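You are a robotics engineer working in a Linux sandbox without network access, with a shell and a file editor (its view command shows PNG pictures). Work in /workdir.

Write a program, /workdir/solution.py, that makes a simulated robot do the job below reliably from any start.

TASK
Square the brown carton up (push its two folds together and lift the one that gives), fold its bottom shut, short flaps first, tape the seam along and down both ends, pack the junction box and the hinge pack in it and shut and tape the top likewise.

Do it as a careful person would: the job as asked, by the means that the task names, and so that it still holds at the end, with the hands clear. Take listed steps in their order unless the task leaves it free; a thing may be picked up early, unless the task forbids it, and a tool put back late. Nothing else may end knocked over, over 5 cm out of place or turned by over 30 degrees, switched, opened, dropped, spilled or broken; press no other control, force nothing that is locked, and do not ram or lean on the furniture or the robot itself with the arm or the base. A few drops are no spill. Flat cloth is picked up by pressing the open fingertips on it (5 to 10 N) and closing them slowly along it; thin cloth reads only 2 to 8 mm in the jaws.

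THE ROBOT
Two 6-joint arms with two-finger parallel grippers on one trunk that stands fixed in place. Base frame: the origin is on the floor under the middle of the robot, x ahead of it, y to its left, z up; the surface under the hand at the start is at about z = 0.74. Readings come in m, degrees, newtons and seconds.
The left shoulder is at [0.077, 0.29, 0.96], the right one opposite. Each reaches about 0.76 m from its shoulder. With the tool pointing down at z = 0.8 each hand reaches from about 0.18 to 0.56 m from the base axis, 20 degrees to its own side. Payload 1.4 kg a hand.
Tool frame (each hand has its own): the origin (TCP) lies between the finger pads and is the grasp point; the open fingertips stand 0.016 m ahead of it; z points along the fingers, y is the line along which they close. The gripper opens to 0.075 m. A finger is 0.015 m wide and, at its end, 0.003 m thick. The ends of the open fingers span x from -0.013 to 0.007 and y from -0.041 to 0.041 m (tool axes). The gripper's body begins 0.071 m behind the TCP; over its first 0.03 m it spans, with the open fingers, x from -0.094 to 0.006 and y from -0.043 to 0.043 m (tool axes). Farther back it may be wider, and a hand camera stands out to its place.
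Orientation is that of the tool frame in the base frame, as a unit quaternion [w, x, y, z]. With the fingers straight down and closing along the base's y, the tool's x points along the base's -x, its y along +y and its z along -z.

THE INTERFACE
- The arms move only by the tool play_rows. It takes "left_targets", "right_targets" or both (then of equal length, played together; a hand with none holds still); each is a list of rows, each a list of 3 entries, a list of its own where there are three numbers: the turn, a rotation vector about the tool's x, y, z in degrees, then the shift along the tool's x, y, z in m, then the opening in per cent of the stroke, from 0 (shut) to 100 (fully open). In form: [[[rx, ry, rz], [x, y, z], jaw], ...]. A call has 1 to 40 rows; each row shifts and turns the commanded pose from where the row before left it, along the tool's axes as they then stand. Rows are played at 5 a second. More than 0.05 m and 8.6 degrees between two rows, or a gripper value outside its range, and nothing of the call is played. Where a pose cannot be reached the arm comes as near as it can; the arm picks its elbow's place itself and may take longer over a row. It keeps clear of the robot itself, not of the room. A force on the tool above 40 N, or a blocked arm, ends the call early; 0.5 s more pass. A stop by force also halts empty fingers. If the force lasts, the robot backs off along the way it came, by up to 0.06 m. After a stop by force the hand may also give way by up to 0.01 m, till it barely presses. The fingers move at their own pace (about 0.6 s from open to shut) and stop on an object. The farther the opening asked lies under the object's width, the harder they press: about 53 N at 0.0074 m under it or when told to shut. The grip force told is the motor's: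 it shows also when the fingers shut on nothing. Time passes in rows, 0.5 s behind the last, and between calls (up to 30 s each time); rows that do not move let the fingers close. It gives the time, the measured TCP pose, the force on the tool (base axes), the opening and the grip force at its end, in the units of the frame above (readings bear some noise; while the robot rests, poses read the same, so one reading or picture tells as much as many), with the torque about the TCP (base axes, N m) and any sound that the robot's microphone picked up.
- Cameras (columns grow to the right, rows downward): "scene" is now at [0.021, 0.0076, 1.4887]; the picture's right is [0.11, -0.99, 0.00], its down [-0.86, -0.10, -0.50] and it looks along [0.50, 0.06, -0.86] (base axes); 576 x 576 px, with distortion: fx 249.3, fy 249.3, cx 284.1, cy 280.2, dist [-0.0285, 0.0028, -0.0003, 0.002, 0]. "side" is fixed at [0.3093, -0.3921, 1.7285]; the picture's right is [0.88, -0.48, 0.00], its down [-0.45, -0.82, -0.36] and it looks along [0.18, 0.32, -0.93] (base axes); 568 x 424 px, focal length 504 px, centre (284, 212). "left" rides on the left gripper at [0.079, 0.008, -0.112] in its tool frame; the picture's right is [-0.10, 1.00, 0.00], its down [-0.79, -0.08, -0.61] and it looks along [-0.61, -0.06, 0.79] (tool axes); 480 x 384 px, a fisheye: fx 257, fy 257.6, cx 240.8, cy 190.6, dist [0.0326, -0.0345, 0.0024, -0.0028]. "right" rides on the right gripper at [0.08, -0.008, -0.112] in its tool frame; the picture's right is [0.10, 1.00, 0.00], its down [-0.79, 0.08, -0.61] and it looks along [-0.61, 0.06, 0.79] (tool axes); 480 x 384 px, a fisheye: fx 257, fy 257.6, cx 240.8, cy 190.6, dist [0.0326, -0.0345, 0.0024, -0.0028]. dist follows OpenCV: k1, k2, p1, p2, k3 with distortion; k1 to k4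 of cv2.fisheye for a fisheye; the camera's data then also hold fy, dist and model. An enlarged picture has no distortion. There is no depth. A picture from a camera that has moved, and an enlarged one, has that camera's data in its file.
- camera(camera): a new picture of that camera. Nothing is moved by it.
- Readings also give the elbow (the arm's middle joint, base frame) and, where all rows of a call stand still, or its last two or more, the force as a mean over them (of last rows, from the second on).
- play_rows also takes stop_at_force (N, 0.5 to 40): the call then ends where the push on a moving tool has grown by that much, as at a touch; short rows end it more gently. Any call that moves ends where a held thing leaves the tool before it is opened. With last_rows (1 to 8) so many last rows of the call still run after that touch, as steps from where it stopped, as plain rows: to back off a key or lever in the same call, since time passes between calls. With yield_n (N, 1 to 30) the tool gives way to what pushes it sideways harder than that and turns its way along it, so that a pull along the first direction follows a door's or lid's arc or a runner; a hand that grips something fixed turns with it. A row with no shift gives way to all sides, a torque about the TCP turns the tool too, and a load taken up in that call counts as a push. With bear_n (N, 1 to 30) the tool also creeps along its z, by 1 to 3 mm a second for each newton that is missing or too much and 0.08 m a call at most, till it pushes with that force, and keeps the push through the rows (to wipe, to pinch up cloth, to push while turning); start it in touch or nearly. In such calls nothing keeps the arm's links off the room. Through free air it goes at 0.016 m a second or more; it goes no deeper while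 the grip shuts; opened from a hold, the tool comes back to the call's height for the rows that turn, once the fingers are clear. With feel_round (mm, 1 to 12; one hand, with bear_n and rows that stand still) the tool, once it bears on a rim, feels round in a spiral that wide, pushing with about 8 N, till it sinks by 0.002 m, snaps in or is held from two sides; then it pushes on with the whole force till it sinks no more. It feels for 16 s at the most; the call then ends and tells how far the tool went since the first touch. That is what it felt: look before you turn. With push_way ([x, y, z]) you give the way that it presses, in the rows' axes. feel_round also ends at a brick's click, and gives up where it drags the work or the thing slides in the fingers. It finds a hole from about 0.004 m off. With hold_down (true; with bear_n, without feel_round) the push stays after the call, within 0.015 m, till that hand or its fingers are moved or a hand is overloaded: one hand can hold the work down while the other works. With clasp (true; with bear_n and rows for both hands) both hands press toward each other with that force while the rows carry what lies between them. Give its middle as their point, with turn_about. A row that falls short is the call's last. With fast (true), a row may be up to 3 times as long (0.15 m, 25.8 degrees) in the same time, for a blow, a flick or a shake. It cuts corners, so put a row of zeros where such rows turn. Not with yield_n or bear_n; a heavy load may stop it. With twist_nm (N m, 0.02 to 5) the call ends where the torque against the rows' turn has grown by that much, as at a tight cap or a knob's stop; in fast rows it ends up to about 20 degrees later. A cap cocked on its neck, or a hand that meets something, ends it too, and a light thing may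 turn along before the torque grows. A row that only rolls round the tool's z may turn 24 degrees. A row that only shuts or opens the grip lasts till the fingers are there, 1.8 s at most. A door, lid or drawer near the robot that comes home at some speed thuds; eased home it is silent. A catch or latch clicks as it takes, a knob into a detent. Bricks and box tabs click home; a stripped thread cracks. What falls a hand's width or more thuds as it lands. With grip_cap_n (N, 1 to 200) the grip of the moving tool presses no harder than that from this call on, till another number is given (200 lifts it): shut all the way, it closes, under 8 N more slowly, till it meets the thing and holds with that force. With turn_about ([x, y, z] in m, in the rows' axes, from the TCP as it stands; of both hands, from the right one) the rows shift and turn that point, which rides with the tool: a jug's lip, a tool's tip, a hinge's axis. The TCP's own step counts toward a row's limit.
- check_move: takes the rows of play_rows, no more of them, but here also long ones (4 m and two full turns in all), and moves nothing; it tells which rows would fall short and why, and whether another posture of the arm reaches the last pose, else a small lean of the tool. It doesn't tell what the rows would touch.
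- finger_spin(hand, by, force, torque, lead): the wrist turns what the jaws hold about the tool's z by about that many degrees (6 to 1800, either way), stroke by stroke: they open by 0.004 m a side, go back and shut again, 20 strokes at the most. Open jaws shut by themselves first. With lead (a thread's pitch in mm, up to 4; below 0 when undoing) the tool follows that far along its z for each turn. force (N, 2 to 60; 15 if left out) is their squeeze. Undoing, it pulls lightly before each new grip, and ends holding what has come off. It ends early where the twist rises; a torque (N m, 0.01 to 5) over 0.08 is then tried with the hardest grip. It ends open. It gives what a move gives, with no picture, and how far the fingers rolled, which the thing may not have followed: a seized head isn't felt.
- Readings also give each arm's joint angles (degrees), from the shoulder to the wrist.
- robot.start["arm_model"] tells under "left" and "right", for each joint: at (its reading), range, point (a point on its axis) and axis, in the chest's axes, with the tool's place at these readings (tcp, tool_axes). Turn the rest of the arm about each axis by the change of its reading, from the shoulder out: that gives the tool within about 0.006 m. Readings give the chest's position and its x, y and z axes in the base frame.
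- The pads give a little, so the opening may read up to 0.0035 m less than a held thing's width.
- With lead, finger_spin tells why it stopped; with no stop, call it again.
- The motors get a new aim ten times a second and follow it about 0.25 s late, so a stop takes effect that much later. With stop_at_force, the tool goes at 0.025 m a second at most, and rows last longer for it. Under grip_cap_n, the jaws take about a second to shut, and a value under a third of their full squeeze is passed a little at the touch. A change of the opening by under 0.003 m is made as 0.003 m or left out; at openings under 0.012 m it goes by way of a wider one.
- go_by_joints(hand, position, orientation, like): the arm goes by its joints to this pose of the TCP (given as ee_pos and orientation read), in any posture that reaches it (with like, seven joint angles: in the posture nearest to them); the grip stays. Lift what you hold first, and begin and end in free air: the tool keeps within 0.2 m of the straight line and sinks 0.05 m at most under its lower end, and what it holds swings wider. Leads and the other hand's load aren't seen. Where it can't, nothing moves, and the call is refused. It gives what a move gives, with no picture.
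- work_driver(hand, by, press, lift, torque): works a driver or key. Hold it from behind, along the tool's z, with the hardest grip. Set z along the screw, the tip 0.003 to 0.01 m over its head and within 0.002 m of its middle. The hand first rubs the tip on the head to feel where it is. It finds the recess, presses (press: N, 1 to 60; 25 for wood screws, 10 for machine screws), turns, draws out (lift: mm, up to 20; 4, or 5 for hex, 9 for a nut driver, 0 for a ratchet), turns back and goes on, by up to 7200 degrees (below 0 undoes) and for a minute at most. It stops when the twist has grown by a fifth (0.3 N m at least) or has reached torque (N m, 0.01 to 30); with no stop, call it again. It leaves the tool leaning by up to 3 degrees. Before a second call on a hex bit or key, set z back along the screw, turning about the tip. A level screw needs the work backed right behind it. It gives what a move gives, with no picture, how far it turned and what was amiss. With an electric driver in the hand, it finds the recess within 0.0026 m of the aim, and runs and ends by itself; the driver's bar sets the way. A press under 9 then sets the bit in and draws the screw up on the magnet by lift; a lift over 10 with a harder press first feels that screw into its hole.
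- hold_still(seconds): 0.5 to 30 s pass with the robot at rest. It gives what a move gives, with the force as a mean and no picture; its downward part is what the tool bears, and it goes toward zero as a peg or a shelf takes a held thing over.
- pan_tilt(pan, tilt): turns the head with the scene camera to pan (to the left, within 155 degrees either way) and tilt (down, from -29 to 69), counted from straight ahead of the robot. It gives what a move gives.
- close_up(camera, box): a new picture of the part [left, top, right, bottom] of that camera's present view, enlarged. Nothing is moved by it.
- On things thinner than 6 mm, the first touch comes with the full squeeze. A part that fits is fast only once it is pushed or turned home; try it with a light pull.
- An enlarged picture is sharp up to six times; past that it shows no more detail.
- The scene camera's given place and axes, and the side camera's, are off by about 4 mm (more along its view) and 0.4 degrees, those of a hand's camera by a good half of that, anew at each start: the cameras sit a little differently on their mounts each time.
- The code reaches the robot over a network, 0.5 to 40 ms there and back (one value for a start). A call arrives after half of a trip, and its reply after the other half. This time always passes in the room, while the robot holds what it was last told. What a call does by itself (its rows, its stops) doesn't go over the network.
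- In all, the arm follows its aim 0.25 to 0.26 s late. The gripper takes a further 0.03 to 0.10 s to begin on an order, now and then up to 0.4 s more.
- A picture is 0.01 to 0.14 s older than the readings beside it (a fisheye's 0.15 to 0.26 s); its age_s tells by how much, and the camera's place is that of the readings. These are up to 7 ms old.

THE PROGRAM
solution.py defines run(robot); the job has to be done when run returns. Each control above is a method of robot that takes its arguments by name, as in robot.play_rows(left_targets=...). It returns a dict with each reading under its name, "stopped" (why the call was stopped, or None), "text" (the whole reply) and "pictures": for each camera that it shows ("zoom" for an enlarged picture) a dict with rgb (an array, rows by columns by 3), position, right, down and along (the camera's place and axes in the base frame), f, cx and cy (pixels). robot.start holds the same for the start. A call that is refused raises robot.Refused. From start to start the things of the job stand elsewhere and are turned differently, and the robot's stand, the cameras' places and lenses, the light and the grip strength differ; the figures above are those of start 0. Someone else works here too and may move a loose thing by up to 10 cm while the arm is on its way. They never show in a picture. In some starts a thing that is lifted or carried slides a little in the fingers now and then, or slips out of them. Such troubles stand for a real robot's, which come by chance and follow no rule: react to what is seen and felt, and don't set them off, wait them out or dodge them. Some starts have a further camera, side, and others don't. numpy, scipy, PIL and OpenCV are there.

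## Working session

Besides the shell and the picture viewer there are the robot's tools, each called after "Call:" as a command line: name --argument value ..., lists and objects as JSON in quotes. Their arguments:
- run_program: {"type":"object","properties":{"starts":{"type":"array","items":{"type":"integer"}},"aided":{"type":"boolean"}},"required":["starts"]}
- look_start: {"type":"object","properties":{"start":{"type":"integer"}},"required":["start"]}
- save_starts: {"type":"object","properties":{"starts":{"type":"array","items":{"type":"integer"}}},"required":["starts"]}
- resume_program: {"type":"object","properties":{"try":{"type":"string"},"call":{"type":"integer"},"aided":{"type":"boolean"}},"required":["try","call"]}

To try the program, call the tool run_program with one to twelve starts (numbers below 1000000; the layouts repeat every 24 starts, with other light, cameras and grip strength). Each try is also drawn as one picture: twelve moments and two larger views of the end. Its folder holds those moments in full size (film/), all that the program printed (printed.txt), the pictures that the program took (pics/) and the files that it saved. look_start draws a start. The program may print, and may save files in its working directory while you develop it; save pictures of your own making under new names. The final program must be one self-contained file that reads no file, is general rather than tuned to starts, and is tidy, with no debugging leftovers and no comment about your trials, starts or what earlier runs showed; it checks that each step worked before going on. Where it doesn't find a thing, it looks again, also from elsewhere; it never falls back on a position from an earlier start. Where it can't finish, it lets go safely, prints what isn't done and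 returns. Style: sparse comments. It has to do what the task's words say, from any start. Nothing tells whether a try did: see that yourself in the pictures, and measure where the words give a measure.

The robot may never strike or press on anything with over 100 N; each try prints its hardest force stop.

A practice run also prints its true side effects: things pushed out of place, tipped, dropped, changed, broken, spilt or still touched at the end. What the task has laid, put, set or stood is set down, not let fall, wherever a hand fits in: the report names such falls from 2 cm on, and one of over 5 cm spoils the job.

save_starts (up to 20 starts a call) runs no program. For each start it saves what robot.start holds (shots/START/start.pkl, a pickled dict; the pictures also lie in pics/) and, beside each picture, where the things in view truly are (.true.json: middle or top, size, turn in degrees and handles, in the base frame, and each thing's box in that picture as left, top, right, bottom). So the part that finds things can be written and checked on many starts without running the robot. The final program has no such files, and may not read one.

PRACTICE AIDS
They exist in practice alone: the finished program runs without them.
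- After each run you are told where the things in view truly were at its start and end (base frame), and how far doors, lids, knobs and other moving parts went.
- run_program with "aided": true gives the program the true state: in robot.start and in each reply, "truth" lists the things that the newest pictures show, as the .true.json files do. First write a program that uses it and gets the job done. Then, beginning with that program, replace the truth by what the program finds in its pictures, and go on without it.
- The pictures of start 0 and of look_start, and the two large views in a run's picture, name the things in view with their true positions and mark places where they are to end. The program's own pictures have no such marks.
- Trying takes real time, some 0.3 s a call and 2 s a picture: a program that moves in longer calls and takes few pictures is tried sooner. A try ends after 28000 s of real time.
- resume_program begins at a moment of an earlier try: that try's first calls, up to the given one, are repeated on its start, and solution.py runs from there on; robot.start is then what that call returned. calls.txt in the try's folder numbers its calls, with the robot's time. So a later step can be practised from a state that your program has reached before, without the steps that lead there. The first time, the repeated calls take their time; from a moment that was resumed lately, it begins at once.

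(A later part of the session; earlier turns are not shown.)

```bash
cd /workdir && cp final_148.py solution.py; for d in runs/154_*; do echo == $d; sed -n '/TRY/,$p' $d/out.txt | grep -av "see \[\|^berth\|^skew\|^astray\|^gun \|lifted\|beside" | cut -c1-150; done
```

```text
== runs/154_start186
TRY 30 0.033
129 handle R543,114,13 F0,0,2 o22
slid [25. 27.  4.] 0.78
roller off believed [ 0.091 -0.004 -0.077] off found [-0.005 -0.004 -0.011]
!! recover the gun has slid in the hand
slid [1. 2. 6.] 0.66
roller off believed [-0.002 -0.005 -0.014] off found [-0.003 -0.005 -0.017]
141 nose K 467 -55 -106 roller 493 -146 -308 hat 88 89 71 F 1 1 -2 
143 laid K 467 -55 -106 roller 511 -136 -295 hat 0 0 1 F -4 0 6 
RESULT [ 17. -15.   0.] 0 1.0

TRY 23 0.011
159 handle R543,113,56 F0,1,1 o22
slid [19.  2.  5.] 0.67
roller off believed [ 0.053 -0.004 -0.064] off found [-0.005 -0.004 -0.01 ]
!! recover the gun has slid in the hand
slid [1. 2. 7.] 0.59
roller off believed [-0.003 -0.005 -0.013] off found [-0.004 -0.005 -0.016]
171 nose K 467 -55 -106 roller 493 -145 -310 hat 89 89 66 F -1 0 -2 
173 laid K 467 -55 -106 roller 510 -139 -293 hat 24 23 1 F -3 1 6 
RESULT [ 15. -14.   0.] 0 1.0

TRY 16 0.022
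189 handle R550,113,43 F-1,1,2 o22
slid [16. 16.  5.] 0.72
roller off believed [ 0.055 -0.007 -0.046] off found [-0.006 -0.007 -0.01 ]
!! recover the gun has slid in the hand
slid [1. 1. 6.] 0.61
roller off believed [-0.004 -0.007 -0.011] off found [-0.003 -0.007 -0.015]
201 nose K 467 -55 -106 roller 495 -144 -310 hat 88 89 64 F 0 -1 -2 
203 laid K 467 -55 -106 roller 512 -139 -293 hat 24 22 1 F -3 1 6 
RESULT [ 14. -16.   0.] 0 1.0
== runs/154_start191
TRY 30 0.033
141 handle R688,109,-28 F-2,3,1 o23
slid [34. 29.  6.] 0.61
roller off believed [ 0.105 -0.005 -0.103] off found [-0.009 -0.005 -0.002]
!! recover the gun has slid in the hand
slid [0. 1. 3.] 0.7
roller off believed [-0.004 -0.007 -0.   ] off found [-0.004 -0.007 -0.003]
153 nose K 472 -56 -108 roller 584 -145 -270 hat 97 91 75 F 0 0 -2 
!! stopped stopped in row 19 (right hand): the force on the tool passed its limit at 77 N (the readings are from after the stop); t
LOST
!! again tape gun 0.3292759706190976
HALT the tape gun is not to be seen
== runs/154_start194
TRY 30 0.033
135 handle R540,117,-20 F0,0,2 o22
slid [30. 25.  7.] 0.77
roller off believed [ 0.106  0.006 -0.096] off found [ 0.003  0.006 -0.011]
!! recover the gun has slid in the hand
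slid [ 0. -3.  3.] 0.7
roller off believed [-0.004  0.005 -0.01 ] off found [-0.     0.005 -0.011]
147 nose K 468 -40 -107 roller 419 -146 -267 hat 99 89 73 F -1 0 -2 
149 laid K 468 -40 -107 roller 437 -140 -264 hat 44 35 1 F -1 2 0 
RESULT [ 29. -11.   0.] -2 1.0

TRY 23 0.016
165 handle R527,113,24 F0,0,1 o22
slid [21.  9.  6.] 0.7
roller off believed [ 0.072  0.007 -0.07 ] off found [ 0.004  0.007 -0.012]
!! recover the gun has slid in the hand
slid [ 0. -2.  4.] 0.65
roller off believed [-0.005  0.006 -0.006] off found [-0.002  0.006 -0.008]
177 nose K 468 -40 -107 roller 412 -145 -262 hat 101 89 67 F 0 0 -2 
179 laid K 468 -40 -107 roller 434 -133 -250 hat -9 -21 2 F -4 1 8 
RESULT [14. -8.  0.] 0 1.0

TRY 12 0.025
195 handle R540,116,2 F0,0,2 o22
slid [14. 19.  7.] 0.74
roller off believed [ 0.06   0.006 -0.035] off found [ 0.005  0.006 -0.012]
!! recover the gun has slid in the hand
slid [ 1. -3.  6.] 0.65
roller off believed [-0.003  0.003 -0.01 ] off found [ 0.001  0.003 -0.01 ]
207 nose K 468 -40 -107 roller 418 -144 -257 hat 101 89 63 F 0 0 -2 
209 laid K 468 -40 -107 roller 433 -131 -251 hat -20 -31 2 F -4 1 7 
RESULT [16. -9.  0.] 0 1.0
== runs/154_start203
TRY 30 0.033
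170 handle R581,111,-84 F0,0,2 o22
slid [31. 14. 12.] 0.71
roller off believed [ 0.092 -0.001 -0.093] off found [-0.002 -0.001 -0.004]
!! recover the gun has slid in the hand
slid [1. 0. 2.] 0.69
roller off believed [ 0.004  0.006 -0.006] off found [ 0.003  0.006 -0.004]
182 nose K 475 -38 -106 roller 652 -146 -222 hat 66 89 75 F 0 0 -1 
!! stopped stopped in row 19 (right hand): the force on the tool passed its limit at 40 N (the readings are from after the stop); t
LOST
restore [ 0.3274 -0.6331  0.7636] [-31.   0.   0.]
shift 2.51 [ 0.34  0.   -0.94] [ 0.2831 -0.5868  0.7636] -24.0
aside -4
199 handle R625,106,52 F-2,3,2 o22
200 up K 475 -38 -106 roller 698 -125 -230 hat 9 39 2 F -1 0 -6 
201 there K 475 -38 -106 roller 639 -123 -179 hat 15 39 2 F 2 -2 -6 
203 laid K 475 -38 -106 roller 642 -137 -188 hat -13 11 0 F -1 0 0 
!! moved tape gun
restore [ 0.2833 -0.587   0.7636] [-24.   0.   0.]
RESULT [1. 1. 0.] 0 1.0

TRY 28 0.009
216 handle R584,111,-58 F0,0,2 o22
slid [26. -5. 11.] 0.66
roller off believed [ 0.067  0.001 -0.086] off found [-0.     0.001 -0.006]
!! recover the gun has slid in the hand
slid [1. 6. 5.] 0.6
roller off believed [ 0.005  0.007 -0.008] off found [-0.     0.007 -0.012]
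228 nose K 475 -38 -106 roller 653 -147 -218 hat 63 88 72 F 0 -1 -2 
230 laid K 475 -38 -106 roller 665 -138 -204 hat -15 11 0 F -4 1 6 
RESULT [ 13. -23.   0.] -1 1.0

TRY 1 0.022
246 handle R600,111,-54 F-1,1,3 o22
slid [ 5.  9. 12.] 0.66
roller off believed [ 0.016  0.002 -0.005] off found [ 0.004  0.002 -0.007]
!! recover UNNOTICED
!! stopped stopped in row 16 (right hand): the held thing left the tool; the commanded pose is now the measured one
LOST
!! moved tape gun
restore [ 0.225  -0.5917  0.7636] [-21.   0.   0.]
shift 2.52 [ 0.34  0.   -0.94] [ 0.2831 -0.5868  0.7636] -24.0
aside -6
271 handle R611,105,-57 F-2,2,2 o22
272 up K 475 -38 -106 roller 655 -123 -132 hat -2 20 2 F 0 1 -7 
273 there K 475 -38 -106 roller 631 -123 -185 hat 6 30 2 F -2 3 -3 
275 laid K 475 -38 -106 roller 638 -139 -190 hat -13 11 0 F 1 1 1 
restore [ 0.2874 -0.5817  0.7636] [-25.   0.   0.]
RESULT [4. 5. 0.] 0 1.0
```

```bash
cd /workdir && cmp solution.py final_148.py && echo same; ls; ls src; wc -l src/*.py solution.py; diff -r src src_bak_147 | head -300
```

```text
same
cal
exp
final_130.py
final_136.py
final_145.py
final_148.py
in69.png
in82.png
pics
runs
shots
solution.py
src
src_bak_102
src_bak_121
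src_bak_127
src_bak_130
src_bak_136
src_bak_144
src_bak_147
start0
tools
v
bot.py
box.py
dev.py
eye.py
goods.py
job.py
kin.py
main.py
move.py
plan.py
shut.py
square.py
tape.py
turn.py
work.py
   136 src/bot.py
    30 src/box.py
   258 src/dev.py
   242 src/eye.py
   151 src/goods.py
   282 src/job.py
   149 src/kin.py
    17 src/main.py
    85 src/move.py
   105 src/plan.py
   190 src/shut.py
   169 src/square.py
   243 src/tape.py
   168 src/turn.py
    33 src/work.py
  1963 solution.py
  4221 total
diff -r src/dev.py src_bak_147/dev.py
252,258d251
< 
< 
< def gi(j, far, hand, H, new):
<     if not j.bot.truth: return
<     j.H = new; G = guntruth(j.bot); j.H = H
<     print("roller off believed", (at(inv(hand), at(G, ROLLER)) - at(H, ROLLER)).round(3), "off found", (at(inv(hand), at(G, ROLLER)) - at(new, ROLLER)).round(3))
<     pickle.dump(dict(far=far, wood=j.wood, hand=hand, H=H, G=G), open(f"hold{j.robot.n:04}.pkl", "wb"))
diff -r src/job.py src_bak_147/job.py
42,54d41
< def gun_match(cam, seen):
<     """Gives how well the gun at a pose matches the stuffs seen: a score, and its share of the best."""
<     stuff = np.uint8(seen["red"] + 2 * seen["tape"] + 3 * seen["wood"])
<     worth = (-0.3, 1, -1, -1), (-0.1, -0.5, 0.5, -0.5), (0, -0.5, -0.5, 0)
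< 
<     def match(G):
<         drawn = draw_gun(cam, G)
<         tally = cv2.calcHist([drawn, stuff], [0, 1], drawn, [3, 4], [1, 4, 0, 4])
<         score = (tally * worth).sum()
<         return score, score / max(tally.sum(1) @ np.max(worth, 1), 0.004 * cam["f"] ** 2)
<     return match
< 
< 
186,187c173,180
<         match = gun_match(cam, seen)
<         score, share = lambda x: match(resting(x, self.z))[0], lambda x: match(resting(x, self.z))[1]
---
>         stuff = np.uint8(seen["red"] + 2 * seen["tape"] + 3 * seen["wood"])
>         worth = (-0.3, 1, -1, -1), (-0.1, -0.5, 0.5, -0.5), (0, -0.5, -0.5, 0)
>         score = lambda x: (tally(x) * worth).sum()
>         share = lambda x: score(x) / max(tally(x).sum(1) @ np.max(worth, 1), 0.004 * cam["f"] ** 2)
> 
>         def tally(x):
>             drawn = draw_gun(cam, resting(x, self.z))
>             return cv2.calcHist([drawn, stuff], [0, 1], drawn, [3, 4], [1, 4, 0, 4])
diff -r src/tape.py src_bak_147/tape.py
3c3
< FLEX, GUN_HOLD = 0.09, pose(R=rot(Y, -53)) @ pose((0.018, 0, 0.005))
---
> FLEX, GUN_GRIP = 0.09, vec(-0.018, 0, -0.005)
8,12c8,16
< def gun_way(G, H=GUN_HOLD):
<     """The hand's poses as the gun, loosely held, is reared on its nose till it sits in the hand at H."""
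<     yaw, grip = heading(G[:3, 0]), at(G, inv(H)[:3, 3])
<     nose = pose(G[:3, 3], rot(Z, yaw)) @ pose(NOSE)
<     reared = lambda pitch: at(nose @ pose(R=rot(Y, pitch)) @ inv(nose), grip)
---
> def reared(t):
>     return pose(NOSE, rot(Y, 52 * t)) @ pose(-NOSE)
> 
> 
> def gun_way(G):
>     """The hand's poses as the gun, loosely held, is reared on its nose, and where the gun then is in the hand."""
>     yaw = heading(G[:3, 0])
>     level = pose(G[:3, 3], rot(Z, yaw))
>     gun = lambda t: level @ reared(t) @ inv(level) @ G
14,18c18,22
<         return np.array([pose(reared(pitch), down(yaw + 180, 27, yaw)) for pitch in np.linspace(0, 26, 18)])
<     first = max(range(0, 45, 5), key=lambda lean: min(ik("right", pose(grip + Z * h, down(yaw, lean)))[1] for h in (0, 0.08)) - lean / 4)
<     swings = np.linspace(first, 180 + heading(H[0, ::2]), 18)
<     pitches = np.interp(swings, (first, 127, 187), (0, 52, 92))
<     return np.array([pose(reared(pitch), down(yaw, swing - pitch)) for swing, pitch in zip(swings, pitches)])
---
>         way = [pose(at(gun(t / 2), GUN_GRIP), down(yaw + 180, 27, yaw)) for t in np.linspace(0, 1, 18)]
>         return way, inv(way[-1]) @ gun(0.5)
>     first = max(range(0, 45, 5), key=lambda lean: min(ik("right", pose(at(G, GUN_GRIP + Z * h), down(yaw, lean)))[1] for h in (0, 0.08)) - lean / 4)
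>     way = [pose(at(gun(t), GUN_GRIP), down(yaw, first + (75 - first) * t)) for t in np.linspace(0, 1, 18)]
>     return way, inv(way[-1]) @ gun(1)
30c34
<         if clearance("right", gun_way(G), [self.wall()], 0.06, bot.cargo["right"]).min() < 0.01:
---
>         if clearance("right", np.array(gun_way(G)[0]), [self.wall()], 0.06, bot.cargo["right"]).min() < 0.01:
32c36
<         self.travel(self.around(*self.carton), dict(right=80), right=shifted(gun_way(G)[0], Z * 0.05))
---
>         self.travel(self.around(*self.carton), dict(right=80), right=shifted(gun_way(G)[0][0], Z * 0.05))
39c43
<         way = gun_way(shifted(G, self.astray)); print("gun", ik("right", np.array(way))[1].min().round())
---
>         way, H = gun_way(shifted(G, self.astray)); print("gun", ik("right", np.array(way))[1].min().round())
45c49,50
<         if cv2.mean(cam["red"], cover(cam, [at(bot.hand("right") @ GUN_HOLD, CUBE * (0.012, 0.005, 0.01) + X * 0.035)]))[0] < 0.5:
---
>         share = cv2.mean(cam["red"], cover(cam, [at(bot.hand("right") @ H, CUBE * (0.012, 0.005, 0.01) + X * 0.035)]))[0]; print("swung", round(share, 2))
>         if share < 0.5:
49c54
<         self.H = self.burden(GUN_HOLD)
---
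>         self.H, bot.load["right"], bot.cargo["right"] = H, (3.3, at(H, GUN_MIDDLE)), at(H, GUN_HULL)
52,67d56
<     def burden(self, H):
<         self.bot.load["right"], self.bot.cargo["right"] = (3.3, at(H, GUN_MIDDLE)), at(H, GUN_HULL)
<         return H
< 
<     def check_hold(self):
<         """If the gun has slid in the fingers, finds how it is held now and stops."""
<         hand, steps = self.bot.hand("right"), vec(12, 0.018, 0.018)
<         cam = self.zoom(at(hand @ self.H, X * 0.06), 0.45)
<         match = gun_match(cam, kinds(cam["rgb"], self.wood))
<         slid = lambda x: pose(R=rot(Y, x[0])) @ self.H @ pose((x[1], 0, x[2]))
<         score = lambda x: match(hand @ slid(x))[0] - 1e7 * x[2] ** 2
<         _, x = max((climb(score, vec(turn, 0, 0), steps / 2) for turn in (-30, 0, 30)), key=lambda fit: fit[0]); print("slid", (x * (1, 1000, 1000)).round(), round(match(hand @ slid(x))[1], 2)); gi(self, cam, hand, self.H, slid(x))
<         if match(hand @ slid(x))[1] > 0.5 and abs(x / steps).max() > 1:
<             self.H = self.burden(slid(x))
<             raise Stopped("the gun has slid in the hand")
< 
69c58
<         way = gun_way(shifted(self.gun_place, self.astray), self.H)
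---
>         way, _ = gun_way(shifted(self.gun_place, self.astray))
71d59
<         self.check_hold()
107d94
<         self.check_hold()
157d143
<         self.restore_gun()
186c172
<     def shift_gun(self, G, back):
---
>     def shift_gun(self, G):
190,191c176
<         grip = shifted(grip, -X * back)
<         start, end, on_edge = G @ grip, place @ grip, abs(grip[2, 1]); print("shift", _.round(2), grip[:3, 2].round(2), place[:3, 3], heading(place[:3, 0]).round())
---
>         start, end, H, on_edge = G @ grip, place @ grip, inv(grip), abs(grip[2, 1]); print("shift", _.round(2), grip[:3, 2].round(2), place[:3, 3], heading(place[:3, 0]).round())
197c182
<         self.burden(inv(grip))
---
>         bot.load["right"], bot.cargo["right"] = (3.3, at(H, GUN_MIDDLE)), at(H, GUN_HULL)
204,205c189
<         missed = 0
<         for _ in tries(12, "the tape gun cannot be put back"):
---
>         for _ in tries(9, "the tape gun cannot be put back"):
210d193
<             back, missed = 0.012 * (missed % 3), missed + 1
212c195
<                 if G[2, 2] < -0.97 and ease("right", gun_way(G), self.around(*self.carton, but="gun")[1:], 0.06).min() > 0.2:
---
>                 if G[2, 2] < -0.97 and ease("right", np.array(gun_way(G)[0]), self.around(*self.carton, but="gun")[1:], 0.06).min() > 0.2:
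216,217c199
<                     self.shift_gun(G, back)
<                 missed = 0
---
>                     self.shift_gun(G)
232c214
<             worth = np.min([ease("right", places @ inv(posture) @ T, solids[1:], 0.06) for T in gun_way(posture)[::17]], 0).clip(max=0.7)
---
>             worth = np.min([ease("right", places @ inv(posture) @ T, solids[1:], 0.06) for T in gun_way(posture)[0][::17]], 0).clip(max=0.7)
```

```bash
cd /workdir && cat src/tape.py; cat exp/e77.py
```

```text
FLEX, GUN_HOLD = 0.09, pose(R=rot(Y, -53)) @ pose((0.018, 0, 0.005))
GUN_HULL = np.array([p + corner * half for p, half in GUN_PARTS for corner in CUBE])
GUN_LAYS = (0, 0), (180, 0), (-20, 70), (20, -70)


def gun_way(G, H=GUN_HOLD):
    """The hand's poses as the gun, loosely held, is reared on its nose till it sits in the hand at H."""
    yaw, grip = heading(G[:3, 0]), at(G, inv(H)[:3, 3])
    nose = pose(G[:3, 3], rot(Z, yaw)) @ pose(NOSE)
    reared = lambda pitch: at(nose @ pose(R=rot(Y, pitch)) @ inv(nose), grip)
    if G[2, 2] < 0:
        return np.array([pose(reared(pitch), down(yaw + 180, 27, yaw)) for pitch in np.linspace(0, 26, 18)])
    first = max(range(0, 45, 5), key=lambda lean: min(ik("right", pose(grip + Z * h, down(yaw, lean)))[1] for h in (0, 0.08)) - lean / 4)
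    swings = np.linspace(first, 180 + heading(H[0, ::2]), 18)
    pitches = np.interp(swings, (first, 127, 187), (0, 52, 92))
    return np.array([pose(reared(pitch), down(yaw, swing - pitch)) for swing, pitch in zip(swings, pitches)])


class Taper(Closer):
    """Works the tape gun."""

    H = None

    def take_gun(self):
        bot = self.bot
        self.travel(self.around(*self.carton), right=PARK["right"])
        G = self.gun()
        if clearance("right", gun_way(G), [self.wall()], 0.06, bot.cargo["right"]).min() < 0.01:
            raise Stopped("the gun lies too near the wall")
        self.travel(self.around(*self.carton), dict(right=80), right=shifted(gun_way(G)[0], Z * 0.05))
        cam = self.glance("right")
        butt = np.minimum(HANDLE, (-0.01, 1, 1))
        _, x = climb(lambda x: covered(cam, [at(G, butt + (*x, 0))], 2 * cam["red"] - 1) + 1e4 * -x[0], np.zeros(2), 0.008)
        self.astray = G[:3, :2] @ x; print("astray", (x * 1000).round())
        if cv2.mean(cam["red"], cover(cam, [at(G, butt) + self.astray]))[0] < 0.6 or np.linalg.norm(x) > 0.03:
            raise Stopped("the gun has been moved")
        way = gun_way(shifted(G, self.astray)); print("gun", ik("right", np.array(way))[1].min().round())
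        self.grip_handle(way[0], 15)
        bot.load["right"] = 2.2, ORIGIN
        for part, cap in ((way[:3], 15), (way[3:11], 5.5), (way[11:], 13)):
            bot.play(right=part, grip_cap_n=cap)
        cam = self.glance("right")
        if cv2.mean(cam["red"], cover(cam, [at(bot.hand("right") @ GUN_HOLD, CUBE * (0.012, 0.005, 0.01) + X * 0.035)]))[0] < 0.5:
            self.lower_gun(way)
            raise Stopped("the gun has not swung round")
        bot.grip("right", 0, grip_cap_n=200)
        self.H = self.burden(GUN_HOLD)
        bot.go("right", shifted(way[-1], Z * 0.025)); gst(bot, "lifted")

    def burden(self, H):
        self.bot.load["right"], self.bot.cargo["right"] = (3.3, at(H, GUN_MIDDLE)), at(H, GUN_HULL)
        return H

    def check_hold(self):
        """If the gun has slid in the fingers, finds how it is held now and stops."""
        hand, steps = self.bot.hand("right"), vec(12, 0.018, 0.018)
        cam = self.zoom(at(hand @ self.H, X * 0.06), 0.45)
        match = gun_match(cam, kinds(cam["rgb"], self.wood))
        slid = lambda x: pose(R=rot(Y, x[0])) @ self.H @ pose((x[1], 0, x[2]))
        score = lambda x: match(hand @ slid(x))[0] - 1e7 * x[2] ** 2
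        _, x = max((climb(score, vec(turn, 0, 0), steps / 2) for turn in (-30, 0, 30)), key=lambda fit: fit[0]); print("slid", (x * (1, 1000, 1000)).round(), round(match(hand @ slid(x))[1], 2)); gi(self, cam, hand, self.H, slid(x))
        if match(hand @ slid(x))[1] > 0.5 and abs(x / steps).max() > 1:
            self.H = self.burden(slid(x))
            raise Stopped("the gun has slid in the hand")

    def lay_gun(self):
        way = gun_way(shifted(self.gun_place, self.astray), self.H)
        self.carry_gun(shifted(way[-1], Z * 0.025))
        self.check_hold()
        self.bot.go("right", way[-1], speed=0.03, rest=1); gst(self.bot, "nose")
        self.lower_gun(way)
        self.G = self.gun_place

    def tape(self, K):
        """Draws tape from the seam's middle to its right end and down that end."""
        bot, U, V, fix, bias = self.bot, K[:3, 0], K[:3, 2], np.zeros(3), np.zeros(3)
        place = lambda u, h: tip(at(K, (u, HEIGHT + h, 0)) + fix - bias, R, ROLLER) @ inv(self.H)
        off_shoulder = lambda T: np.linalg.norm(at(T, hull(0)[0]) - BASE["right"], axis=1).min()
        for skew in range(-5, 11, 3):
            R = rot(Z, heading(-U) + skew) @ rot(Y, 35) @ rot(X, 90)
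            if off_shoulder(place(0.13, -0.055)) > 0.09:
                break
        print("skew", skew)

        def lead(u, h, way=ORIGIN, force=0.0, veer=0.0, left=None):
            roller = at(self.H, ROLLER)
            T = pressing("right", shifted(place(u, h), V * veer), way * force, roller)
            bot.play(left=left, right=bot.line("right", T, speed=0.06))
            error = at(bot.hand("right") + FLEX * (place(u, h) - T), roller) + bias - at(K, (u, HEIGHT + h, 0))
            seen = self.find_roller(K, u, R[:, 2]) if way[2] and u < 0.09 else None
            if seen is not None:
                news = (seen - at(K, (u, HEIGHT, 0)) - error) * (1, 1, 0) * (0.7 if veer else 1)
                bias[:], error = bias + news, error + news * bool(veer) / 2; print(f"<{news @ U * 1000:.0f},{news @ V * 1000:.0f}>", end="")
            elif way[2] and u < 0 and not veer:
                raise Stopped("the roller is not over the seam")
            fix[:] = np.clip(fix - 0.45 * (error - way * (error @ way)), -0.04, 0.04); gs(bot, error @ K[:3, :3] * 1000)
            return error[2]

        def beside(margin):
            T = place(0.165, self.z + 0.04 - K[2, 3] - HEIGHT)
            brink = at(inv(self.bench) @ T @ self.H, GUN_MIDDLE)[0]
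            return shifted(T, -V * np.clip(max(margin - brink, 0.11 - off_shoulder(T)), 0, 0.12))

        self.carry_gun(beside(0.17)); gst(bot, "beside")
        self.check_hold()
        bot.go("right", place(0.14, 0.04), place(-0.015, 0.04), rest=1); gst(bot, "over")
        lead(-0.01, 0.02)
        lead(-0.01, 0.012, -Z, 2)
        bot.go("right", place(-0.015, 0.018))
        lead(-0.015, 0.012, -Z, 3, -0.005)
        bias[2] = -np.median([lead(u, 0.012, -Z, 7, -0.01) for u in np.linspace(-0.015, 0.094, 9)])
        lead(0.095, 0.012, -Z)
        lead(0.126, 0.012, left=bot.line("left", pressing("left", self.lid_hold(shifted(K, -Z * bias[2]), 0, u=-0.025), -Z * 19)))
        rips = bot.rips
        for _ in range(3):
            lead(0.126, -0.024)
            lead(0.12, -0.024)
            steps = [(-0.024, force) for force in (0, 1.5, 3, 4.5)] + [(-depth, 5) for depth in (0.018, 0.012, 0.01, 0.02, 0.03, 0.04, 0.048, 0.055)]
            if all(h + lead(0.116, h, -U, force) < -0.001 for h, force in steps) and bot.rips > rips + 1:
                break
            bot.go("right", place(0.13, -0.02), place(0.126, 0.012))
        lead(0.116, -0.056, -U)
        bot.go("right", place(0.135, -0.05), beside(0.05)); print("tab", bot.rips - rips)
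        return bot.rips > rips + 1

    def recover(self):
        for _ in range(3):
            if self.H is not None and self.bot.opening("right") > 0.012:
                with suppress(Stopped):
                    self.bot.go("right", shifted(self.bot.hand("right"), Z * 0.06))
                    self.lay_gun()
        self.H = None
        super().recover()

    def tape_half(self):
        done = False
        for _ in tries(5, "the tape does not take"):
            self.shut()
            with self.guarded():
                self.take_gun()
                done |= self.tape(self.carton[0])
                self.lay_gun()
                self.lift_off()
            self.see()
            if self.G is not self.gun_place:
                self.restore_gun()
                self.see()
            if self.taped(0.005, 0.09) > 0.85 and done:
                return

    def seal(self):
        self.tape_half()
        self.turn(self.spot, 180, 1.5)
        self.tape_half()
        self.restore_gun()

    def lower_gun(self, way):
        bot = self.bot
        self.H, bot.load["right"], bot.cargo["right"] = None, (1.0, ORIGIN), np.zeros((0, 3))
        bot.grip("right", 0, grip_cap_n=20)
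        bot.play(right=way[::-1], rest=1); gst(bot, "laid")
        bot.load["right"] = 0.0, TIP
        bot.grip("right", 70, grip_cap_n=200)
        back = way[0] @ pose(-Z * 0.05 * abs(way[0][2, 1]))
        bot.go("right", back, shifted(back, Z * 0.08))

    def find_roller(self, K, u, axle):
        """Where the roller stands on the lid, by its black round end; None if that does not show."""
        cam = self.zoom(at(K, (u, HEIGHT, 0.01)), 0.2); gd(self, cam, K, u)
        across, along = np.mgrid[-55:56, -45:46]
        lid = at(K, np.dstack([along, 0 * along, across + 12]) / 1000 + (u, HEIGHT, 0))
        radius, quarter = np.hypot(across, along), (along <= 0) & (across >= 0)
        outside, inside = (quarter & (abs(radius - r) < 1.6) for r in (14.5, 10.5))
        match = cv2.filter2D(np.log(sample(cam, lid)[0][..., 0] + 10.0), -1, outside / outside.sum() - inside / inside.sum(), borderType=cv2.BORDER_REPLICATE)
        ray = lid.reshape(-1, 3)[match.argmax()] - cam["position"]; self.match = match.max()
        return cam["position"] + ray * (1 + 0.012 / ray[2]) + axle * 0.0215 if match.max() > 0.45 else None

    def grip_handle(self, T, force, width=0.022):
        self.bot.go("right", T, speed=0.05)
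        self.bot.grip("right", 0, grip_cap_n=force); st("handle", "right")
        if not -0.007 < self.bot.opening("right") - width < 0.01:
            raise Stopped("the handle is not in the hand")

    def shift_gun(self, G, back):
        """Carries the gun toward its place or, if it can only be laid on its back, to where it can be turned over."""
        bot, solids = self.bot, [*self.around(*self.carton, but="gun"), (TRUNK[0], TRUNK[1] + (0.02, 0.05, 0.05))]
        _, grip, place = max((self.gun_berth(G, *rolls, solids) for rolls in GUN_LAYS), key=lambda one: one[0])
        grip = shifted(grip, -X * back)
        start, end, on_edge = G @ grip, place @ grip, abs(grip[2, 1]); print("shift", _.round(2), grip[:3, 2].round(2), place[:3, 3], heading(place[:3, 0]).round())
        self.travel(self.around(*self.carton), dict(right=80 + 19 * on_edge), right=start @ pose(-Z * 0.055))
        cam = self.glance("right")
        aside = max(np.arange(-0.02, 0.021, 0.002), key=lambda d: covered(cam, [at(G, HANDLE) + d * start[:3, 1]], cam["red"]) - 5e3 * abs(d)); print("aside", round(aside * 1000))
        start = start @ pose(Y * aside)
        self.grip_handle(start, 200, 0.022 + 0.012 * on_edge)
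        self.burden(inv(grip))
        bot.go("right", shifted(start, Z * 0.025), speed=0.05); gst(bot, "up")
        self.carry_gun(shifted(end, Z * 0.025)); gst(bot, "there")
        self.lower_gun([end, shifted(end, Z * 0.012)])

    def restore_gun(self):
        """Brings a gun that has slipped back to its place, right side up."""
        missed = 0
        for _ in tries(12, "the tape gun cannot be put back"):
            self.travel(self.around(*self.carton), right=PARK["right"])
            G = self.gun(); print("restore", G[:3, 3], Rotation.from_matrix(G[:3, :3]).as_euler("ZYX", True).round())
            if abs(at(G - self.gun_place, GUN_SKIN)).max() < 0.04:
                return
            back, missed = 0.012 * (missed % 3), missed + 1
            with self.guarded():
                if G[2, 2] < -0.97 and ease("right", gun_way(G), self.around(*self.carton, but="gun")[1:], 0.06).min() > 0.2:
                    self.take_gun()
                    self.lay_gun()
                else:
                    self.shift_gun(G, back)
                missed = 0

    def carry_gun(self, T):
        """Moves the gun low over the bench."""
        bot, path = self.bot, self.route("right", T, self.around(*self.carton, but="gun")[1:], 0)
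        bot.play(right=[shifted(P, Z * max(0, self.z + 0.016 - at(P, bot.cargo["right"])[:, 2].min())) for P in path], rest=1)

    def gun_berth(self, G, roll, twist, solids):
        """The best grip on the handle and place for laying the gun down at this roll, the hand rolled by twist, and their score."""
        posture, spots, turns = resting([0, 0, 0, 0, roll], 0), grid(self.z)[120:440:24, 40:560:32].reshape(-1, 3), range(0, 360, 20)
        places = np.array([pose(p, rot(Z, turn)) for p in spots for turn in turns]) @ posture
        if roll < 90:
            places[0] = pose((*self.gun_place[:2, 3], self.z), self.gun_place[:3, :3]) @ posture
            worth = 1 - abs(twist) / 400 - np.linalg.norm(places - places[0], axis=(1, 2)) / (1 + abs(twist) / 20)
        else:
            worth = np.min([ease("right", places @ inv(posture) @ T, solids[1:], 0.06) for T in gun_way(posture)[::17]], 0).clip(max=0.7)
        points = carried(places, GUN_HULL)
        x, y, _ = np.moveaxis(at(inv(self.bench), points), -1, 0)
        worth += 20 * np.min([x - 0.02, y + 1.1, distance(points, solids[1:]) - 0.03, 0 * x], (0, 2)) - np.linalg.norm(places - G, axis=(1, 2)) / 10
        holds = [pose(X * along, rot(X, twist - roll)) @ pose(Z * (0.003 if twist else -0.003)) for along in (0.025, 0)]
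        grips = np.array([hold @ pose(R=down(flip, lean)) for hold in holds for flip in (0, 180) for lean in range(-30, 61, 10)])
        head = [(pose(p), vec(*half)) for p, half in GUN_PARTS[1:]]
        serve = lambda P: np.min([room(grips, head, 0.06), *(ease("right", shifted(P, Z * h) @ grips, solids, 0.06) for h in (0, 0.05))], 0)
        best = (np.argsort(-worth.reshape(len(spots), -1), 0)[:12 if twist else 4] * len(turns) + np.arange(len(turns))).ravel()
        score = 3 * np.minimum([serve(places[n]) for n in best], serve(G).clip(max=0.5)) + worth[best, None] + grips[:, 0, 3]
        n, grip = np.unravel_index(score.argmax(), score.shape); print("berth", roll, score.max().round(2), serve(G)[grip].round(2), serve(places[best[n]])[grip].round(2), best[n], grip)
        return score.max(), grips[grip], places[best[n]]
CAP=1500
def run(robot):
    b,j=begin(robot); rng=np.random.default_rng(int(robot.start["left_ee_pos"][0]*1e5))
    try:
        j.prepare(); j.square(); j.stand(j.site + X * 0.01, (-106, -98)); j.see()
        for turn,sl in ((30,0.033),(rng.uniform(15,40),rng.uniform(0,0.02)),(rng.uniform(0,20),rng.uniform(0.02,0.035))):
            print("\nTRY",round(turn),round(sl,3))
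            with j.guarded():
                gun_way.__defaults__=(pose(R=rot(Y,turn))@GUN_HOLD@pose((sl,0,0)),)
                try: j.take_gun()
                finally: gun_way.__defaults__=(GUN_HOLD,)
                go=b.go
                def stop(*a,**k):
                    if len(a)==3: raise Stopped("UNNOTICED")
                    return go(*a,**k)
                b.go=stop
                try: j.tape(j.carton[0])
                finally: del b.go
            j.see()
            if j.G is not j.gun_place: print("LOST"); j.restore_gun()
            j.travel(j.around(*j.carton), right=PARK["right"]); G=j.gun()
            print("RESULT",((at(G,GUN_MIDDLE)-at(j.gun_place,GUN_MIDDLE))*1000).round(),round(heading(G[:3,0])-heading(j.gun_place[:3,0])),G[2,2].round(2))
    except Halt as e: print('HALT',e); j.recover(); j.see()
    finally:
        robot.pan_tilt(pan=120,tilt=0)
```

```bash
cd /workdir && cat src/bot.py src/move.py src/work.py src/main.py; sed -n 1,75p src/job.py
```

```text
SIDES = ("left", "right")


def friction(q):
    weight = 0.92 * np.sin(q[1]) + 0.58 * np.cos(q[1] + q[2] - FORE_BEND) + 0.15 * np.cos(q[1:4].sum())
    return np.radians([0.28, 0.21 + abs(weight), 0.85, 1.0, 0.8, 0.8])


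class Halt(Exception):
    """The job cannot go on."""


class Stopped(Halt):
    """A move was cut short."""


def nearest(side, T):
    """T, or where a joint's limit forbids it, the fingertips in their place and the hand turned as little as may be."""
    q, margin = ik(side, T)
    if margin > 0.5:
        return T
    miss = lambda P: np.r_[at(P - T, TIP), 0.03 * logm(P[:3, :3] @ T[:3, :3].T)]
    bounds = LOW + SLIP[side] + 0.01, HIGH + SLIP[side] - 0.01
    fit = least_squares(lambda q: miss(fk(side, q)), np.clip(q, *bounds), bounds=bounds); margin < -5 and print(f"!{side[0]}{margin:.0f}", end=" ")
    if np.linalg.norm(fit.fun) > 0.015:
        raise Stopped("out of reach")
    return fk(side, fit.x)


class Bot:
    def __init__(self, robot):
        self.robot = robot
        self.last = robot.start
        self.errors = {s: np.zeros(18) for s in SIDES}
        self.cmd = {s: self.hand(s) for s in SIDES}
        self.sent = {s: self.read(s) for s in SIDES}
        self.drag = {s: np.zeros(6) for s in SIDES}
        self.jaw = {s: 100.0 for s in SIDES}
        self.load = {s: (0.0, TIP) for s in SIDES}
        self.cargo = {s: np.zeros((0, 3)) for s in SIDES}
        self.rips, self.adrift = 0, set()

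    def read(self, side):
        w, x, y, z = self.last[side + "_orientation"]
        return pose(self.last[side + "_ee_pos"], Rotation.from_quat([x, y, z, w]).as_matrix())

    def hand(self, side):
        return truer(side, ik(side, self.read(side))[0], self.errors[side])

    def opening(self, side):
        return self.last[side + "_opening"]

    def force(self, side):
        return vec(*self.last.get(side + "_mean force", self.last[side + "_force"]))

    def line(self, side, *goals, speed=0.12, spin=35, start=None):
        path, A = [], self.cmd[side] if start is None else start
        for B in goals:
            n = int(np.ceil(max(np.linalg.norm(B[:3, 3] - A[:3, 3]) / (0.2 * speed),
                                np.degrees(np.linalg.norm(logm(A[:3, :3].T @ B[:3, :3]))) / (0.2 * spin), 1)))
            path += [blend(A, B, (i + 1) / n) for i in range(n)]
            A = B
        return path

    def swing(self, side, B, start=None):
        A = self.cmd[side] if start is None else start
        ends = ik(side, A)[0], ik(side, B)[0]
        path = np.array([fk(side, q) for q in np.linspace(*ends, 9)])
        steps = np.diff(path, axis=0)
        n = int(8 * max(np.linalg.norm(steps[:, :3, 3], axis=1).max() / 0.04, np.linalg.norm(steps[:, :3, :3], axis=(1, 2)).max() / 0.18))
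        return [fk(side, q) for q in np.linspace(*ends, n + 2)[1:-1]] + [B]

    def play(self, left=None, right=None, jaws=None, rest=0, **options):
        """Follows the paths, leading each joint by its friction."""
        paths = {s: [nearest(s, T) for T in p] for s, p in zip(SIDES, (left, right)) if p is not None}
        for s, value in (jaws or {}).items():
            self.jaw[s] = float(value)
            paths.setdefault(s, [self.cmd[s]])
        state = {s: (self.cmd[s], self.sent[s], self.drag[s]) for s in paths}
        rows = []
        for i in range(max(map(len, paths.values())) + rest):
            new, parts = {}, 1
            for s, (aim, sent, drag) in state.items():
                T = paths[s][min(i, len(paths[s]) - 1)]
                q = joints(s, T, self.errors[s])
                drag = np.clip(drag + (q - joints(s, aim, self.errors[s])) / 0.003, -1, 1)
                sag = levers(s, q, self.load[s][1])[:, 2] * self.load[s][0] / STIFF
                new[s] = T, fk(s, np.clip(q + sag + friction(q) * drag, LOW + 0.01, HIGH - 0.01)), drag
                D = inv(sent) @ new[s][1]
                parts = max(parts, int(np.linalg.norm(D[:3, 3]) / 0.049) + 1, int(np.linalg.norm(logm(D[:3, :3])) / 0.148) + 1)
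            rows += [{s: (blend(state[s][0], new[s][0], k / parts), blend(state[s][1], new[s][1], k / parts), new[s][2]) for s in paths}
                     for k in range(1, parts + 1)]
            state = new
        for first in range(0, len(rows), 40):
            chunk, args = rows[first:first + 40], {}
            for s in paths:
                sent = [self.sent[s]] + [row[s][1] for row in chunk]
                steps = [inv(P) @ Q for P, Q in zip(sent, sent[1:])]
                args[s + "_targets"] = [[np.degrees(logm(D[:3, :3])).tolist(), D[:3, 3].tolist(), self.jaw[s]] for D in steps]
            self.last = self.robot.play_rows(**args, **options)
            short = {s: v for s in paths for k, v in self.last.items() if s in k and "out of reach" in k}
            self.rips += len(re.findall(r"\brip", self.last["text"]))
            for s in paths:
                self.cmd[s], self.sent[s], self.drag[s] = chunk[-1][s]
            self.after()
            why = self.last["stopped"]; (why or short) and print("!! stopped", str(why or short)[:120])
            if short and (first + 40 < len(rows) or max(map(float, re.findall(r"short by ([\d.]+) m", str(short))), default=1) > 0.015):
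                why = why or "out of reach"
            self.adrift |= set(SIDES if why else short)
            for s in sorted(self.adrift):
                self.reaim(s)
            if why:
                raise Stopped(why)

    def reaim(self, side):
        """A stop leaves the arm's aim unknown; this makes it the measured pose."""
        self.cmd[side], self.sent[side], self.drag[side] = self.hand(side), self.read(side), np.zeros(6)
        position, orientation, like = (list(map(float, self.last[side + key])) for key in ("_ee_pos", "_orientation", "_joint angles"))
        with suppress(self.robot.Refused):
            self.last = self.robot.go_by_joints(hand=side, position=position, orientation=orientation, like=like); self.after()
            self.adrift.remove(side)

    def after(self):
        pass

    def go(self, side, *goals, jaw=None, speed=0.12, spin=35, **options):
        self.play(**{side: self.line(side, *goals, speed=speed, spin=spin)}, jaws=None if jaw is None else {side: jaw}, **options)

    def grip(self, side, jaw, **options):
        self.play(jaws={side: jaw}, rest=2, **options)

    def settle(self, rounds=2, **goals):
        for _ in range(rounds):
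            self.play(**{s: self.line(s, shifted(self.cmd[s], at(T, TIP) - at(self.hand(s), TIP))) for s, T in goals.items()}, rest=1)


REST = {s: pose((0.36, k * 0.27 - 0.05, 1.03), down(-k * 15, 35)) for s, k in SIGN.items()}
TRUNK, BENCH = (pose(Z * 0.7), vec(0.155, 0.33, 0.22)), 1.21


def tries(count, trouble):
    """Counts the tries at a step and halts the job when they are used up."""
    yield from range(count)
    raise Halt(trouble)


class Mover(Job):
    """Moves the hands clear of what is known to stand on the bench."""

    knocks = 0

    def fixtures(self):
        return [self.leaflet] + [(self.G @ pose(p), vec(*half)) for p, half in GUN_PARTS]

    def wall(self):
        return self.bench @ pose(-Y * (BENCH + 0.1)), vec(1, 0.1, 1)

    def around(self, *carton, but=None):
        solids = [(pose((0.5, 0, self.z - 0.1)), vec(1, 1, 0.1)), TRUNK, self.wall()]
        solids += self.fixtures()[:1 if but == "gun" else None] + [solid for name, solid in self.things.items() if name != but]
        if carton:
            K, angle, flaps = carton
            solids += [(K @ P, half) for n, (P, half) in enumerate(boards(angle, flaps)) if n - 4 != but]
        return solids

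    def route(self, side, B, solids, jaw):
        """Of a few ways to B, the one least likely to touch anything or to run a joint into its limit."""
        bot = self.bot
        A, openings = bot.cmd[side], (bot.opening(side), max(jaw * 0.00075, bot.opening(side) * bool(len(bot.cargo[side]))))
        best = np.inf, None
        clear = lambda T, up, back: shifted(T @ pose(-Z * back), Z * up)
        lifts = (0, 0.05), (0.06, 0), (0.06, 0.05), (0.13, 0), (0.1, 0.09)
        ways = [[]] + [[clear(T, *lift) for T in ends] for lift in lifts for ends in ((A,), (B,), (A, B))]
        ways += [[*way[:1], REST[side], *way[1:]] for way in ways[::3]]
        for way in ways:
            path = [A]
            for T in way + [B]:
                path += bot.swing(side, T, path[-1])
            risk = 0.03 * len(path)
            if risk < best[0]:
                fine = np.linspace(path[:-1], path[1:], 3, endpoint=False).reshape(-1, 4, 4)
                gap = np.min([clearance(side, fine, solids, opening, bot.cargo[side]) for opening in openings], 0)
                risk += np.exp(-gap / 0.008).sum() + 0.1 * np.maximum(4 - ik(side, np.array(path))[1], 0).sum()
                best = min(best, (risk, path[1:], gap.min()), key=lambda found: found[0])
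        if best[0] > 4 or best[2] < 0: print("!! route", side, round(best[0], 1), round(best[2] * 1000))
        return best[1]

    def travel(self, solids, jaws=None, **goals):
        self.bot.play(**{s: self.route(s, T, solids, (jaws or {}).get(s, self.bot.jaw[s])) for s, T in goals.items()}, jaws=jaws, rest=1)

    def stand_back(self):
        self.travel(self.around(*self.carton), **PARK)

    def rest(self):
        self.travel(self.around(*self.carton), **REST)

    def recover(self):
        """Lets go of the card and draws both hands back."""
        bot = self.bot
        for s in SIDES:
            with suppress(Stopped):
                bot.load[s], bot.cargo[s] = (0.0, TIP), np.zeros((0, 3))
                bot.go(s, bot.hand(s))
                if not bot.jaw[s] and bot.opening(s) > 0.001:
                    bot.grip(s, min(100, bot.opening(s) / 0.00075 + 25))
                bot.go(s, shifted(bot.hand(s) @ pose(-Z * 0.025), Z * 0.035), speed=0.06)
        with suppress(Stopped):
            self.rest()

    @contextmanager
    def guarded(self):
        try:
            yield
        except Stopped as why:
            print("!! recover", str(why)[:30])
            self.knocks += bool(re.search("blocked|limit", str(why)))
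            if self.knocks > 3:
                raise Halt("the arm keeps meeting something") from why
            self.recover()


class Work(Taper):
    """The steps of the job."""

    def choose_spot(self, gap):
        """Where the carton is to stand: in good reach of both hands, with room to turn it and to lay it down to the right."""
        spots = grid(self.z)[200:440:4, 480:880:8].reshape(-1, 3)
        lacks = (0.11 - at(inv(self.bench), spots)[:, 0], gap - distance(spots, [self.leaflet]), 0.115 - distance(spots - Y * 0.14, self.fixtures()[1:]))
        inward = np.clip(0.12 - at(inv(self.bench), (0.42, -0.27, 0))[0], 0, 0.025)  # keeps the gun over the bench, too
        strain = np.linalg.norm((spots[:, :2] - (0.475 + inward, -0.04)) / (0.03, 0.06), axis=1)
        return spots[np.argmin(strain + (np.maximum(lacks, 0) ** 2).sum(0) / 0.012 ** 2)]

    def prepare(self):
        self.survey()
        self.spot, self.site = self.choose_spot(0.19), self.choose_spot(0.155); print("spot", self.spot, self.site)

    def shut_bottom(self):
        self.stand(self.site + X * 0.01, (-106, -98))
        self.seal()

    def turn_over(self):
        self.lay_down()
        self.stand(self.site, (-55, -45, -35))

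    def fill(self):
        self.pack("hinge pack", -1)
        self.pack("junction box", 1)
        self.drag = 2.0

    def steps(self):
        return [("find the things", self.prepare), ("square the carton", self.square), ("shut and tape the bottom", self.shut_bottom),
                ("turn the carton over", self.turn_over), ("pack the goods", self.fill), ("shut and tape the top", self.seal)]


def run(robot):
    work = Work(Bot(robot))
    steps = work.steps()
    try:
        while steps:
            steps[0][1]()
            steps.pop(0)
    except Exception as why:
        print(f"Stopped because {why}. Not done: {', '.join(name for name, _ in steps)}.")
        if work.carton is None:
            return
        with suppress(Halt, robot.Refused):
            work.recover()
    with suppress(Halt, robot.Refused):
        work.stand_back()


ORIGIN = np.zeros(3)
SIGN = {"left": 1, "right": -1}
PARK = {"left": pose((0.2, 0.47, 1.0), down(50, 10)), "right": pose((0.12, -0.5, 1.0), down(-70, 10))}
SURVEY = ((0.44, 0.12, -0.28, 0.92, 0, 15, 0), (0.33, 0.12, -0.22, 0.97, -20, 30, -20), (0.36, 0.3, -0.48, 0.9, -50, 20, -50),
          (0.48, 0.28, -0.44, 0.88, -85, 5, -85), (0.5, 0.24, -0.2, 0.95, -60, 45, -10), (0.44, 0.2, -0.08, 0.9, -95, 35, -80),
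          (0.5, 0.14, -0.12, 0.88, -25, 40, -30), (0.42, -0.04, -0.34, 0.9, -10, 45, -75), (0.42, 0.07, -0.33, 0.9, 55, 20, -20),
          (0.46, 0.26, -0.42, 0.85, -85, 52, -5))
GOODS = {"hinge pack": vec(0.085, 0.05, 0.034) / 2, "junction box": vec(0.102, 0.054, 0.042) / 2}


def drum(radius, middle, *heights):
    return np.array([(x, y, z) for x, y in zip(*arc(radius, np.arange(0, 360, 15))) for z in heights]) + middle


ROLL, ROLLER, NOSE, GUN_MIDDLE = vec(0.126, 0.027, 0), vec(0.2345, -0.0335, 0), vec(0.246, 0, -0.029), vec(0.11, 0.015, 0)
HANDLE = np.r_[CUBE * (0.0625, 0.012, 0.01), CUBE * (0.0625, 0.007, 0.015)] + X * 0.002
PLATE = np.array([(x, y, -0.029) for x, y in ((0.05, -0.015), (0.05, 0.04), (0.16, 0.04), (0.235, -0.04))])
RED, TAPE, STEEL = 1, 2, 3
GUN_SHAPES = ((HANDLE, RED), (drum(0.036, ROLL, 0.025), RED), (drum(0.013, ROLL, 0.03), RED), (drum(0.036, ROLL, -0.025), RED),
              (drum(0.055, ROLL, -0.024, 0.024), TAPE), (drum(0.012, ROLLER, -0.024, 0.024), TAPE), (PLATE, STEEL))
GUN_SKIN = np.vstack([shape for shape, _ in GUN_SHAPES])
GUN_PARTS = (ORIGIN, (0.064, 0.013, 0.016)), (ROLL, (0.055, 0.055, 0.029)), ((0.21, -0.022, 0), (0.038, 0.025, 0.029))
GUN_TILTS = (0, 0), (-5, 180), (49, -90), (14, -90), (-21, -90), (-6, 90)


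def resting(x, z):
    """The gun at an x, y, yaw, pitch and roll with its lowest point at z; its own x runs along the handle to the nose."""
    R = rot(Z, x[2]) @ rot(Y, x[3]) @ rot(X, x[4])
    return pose((x[0], x[1], z - (GUN_SKIN @ R[2]).min()), R)


def draw_gun(cam, G):
    eye, picture = at(inv(G), cam["position"]), np.zeros(cam["rgb"].shape[:2], np.uint8)
    order = lambda middle: (round(middle[2], 3) * eye[2], -np.linalg.norm(middle - eye))
    for shape, stuff in sorted(GUN_SHAPES, key=lambda part: order(part[0].mean(0))):
        cv2.fillConvexPoly(picture, cv2.convexHull(np.int32(project(cam, at(G, shape)) * 16)), stuff, shift=4)
    return picture


def gun_match(cam, seen):
    """Gives how well the gun at a pose matches the stuffs seen: a score, and its share of the best."""
    stuff = np.uint8(seen["red"] + 2 * seen["tape"] + 3 * seen["wood"])
    worth = (-0.3, 1, -1, -1), (-0.1, -0.5, 0.5, -0.5), (0, -0.5, -0.5, 0)

    def match(G):
        drawn = draw_gun(cam, G)
        tally = cv2.calcHist([drawn, stuff], [0, 1], drawn, [3, 4], [1, 4, 0, 4])
        score = (tally * worth).sum()
        return score, score / max(tally.sum(1) @ np.max(worth, 1), 0.004 * cam["f"] ** 2)
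    return match


def planar(x, z):
    return pose((x[0], x[1], z), rot(Z, x[2]))


def corners(solids):
    return [at(P, CUBE * half) for P, half in solids]


class Job:
    def __init__(self, bot):
        self.bot, self.robot = bot, bot.robot
        self.z, self.things, self.carton = 0.74, {}, None

    def move(self, jaws=None, rest=0, **goals):
        self.bot.play(**{s: self.bot.swing(s, T) for s, T in goals.items()}, jaws=jaws, rest=rest)

    def zoom(self, point, size):
        u, v = project(self.scene, point)
        half = size / 2 * self.scene["f"] / ((point - self.scene["position"]) @ self.scene["along"])
        box = np.clip([u - half, v - half, u + half, v + half], 0, self.pixels).round().astype(int).tolist()
        cam = self.robot.close_up(camera="scene", box=box)["pictures"]["zoom"]
```

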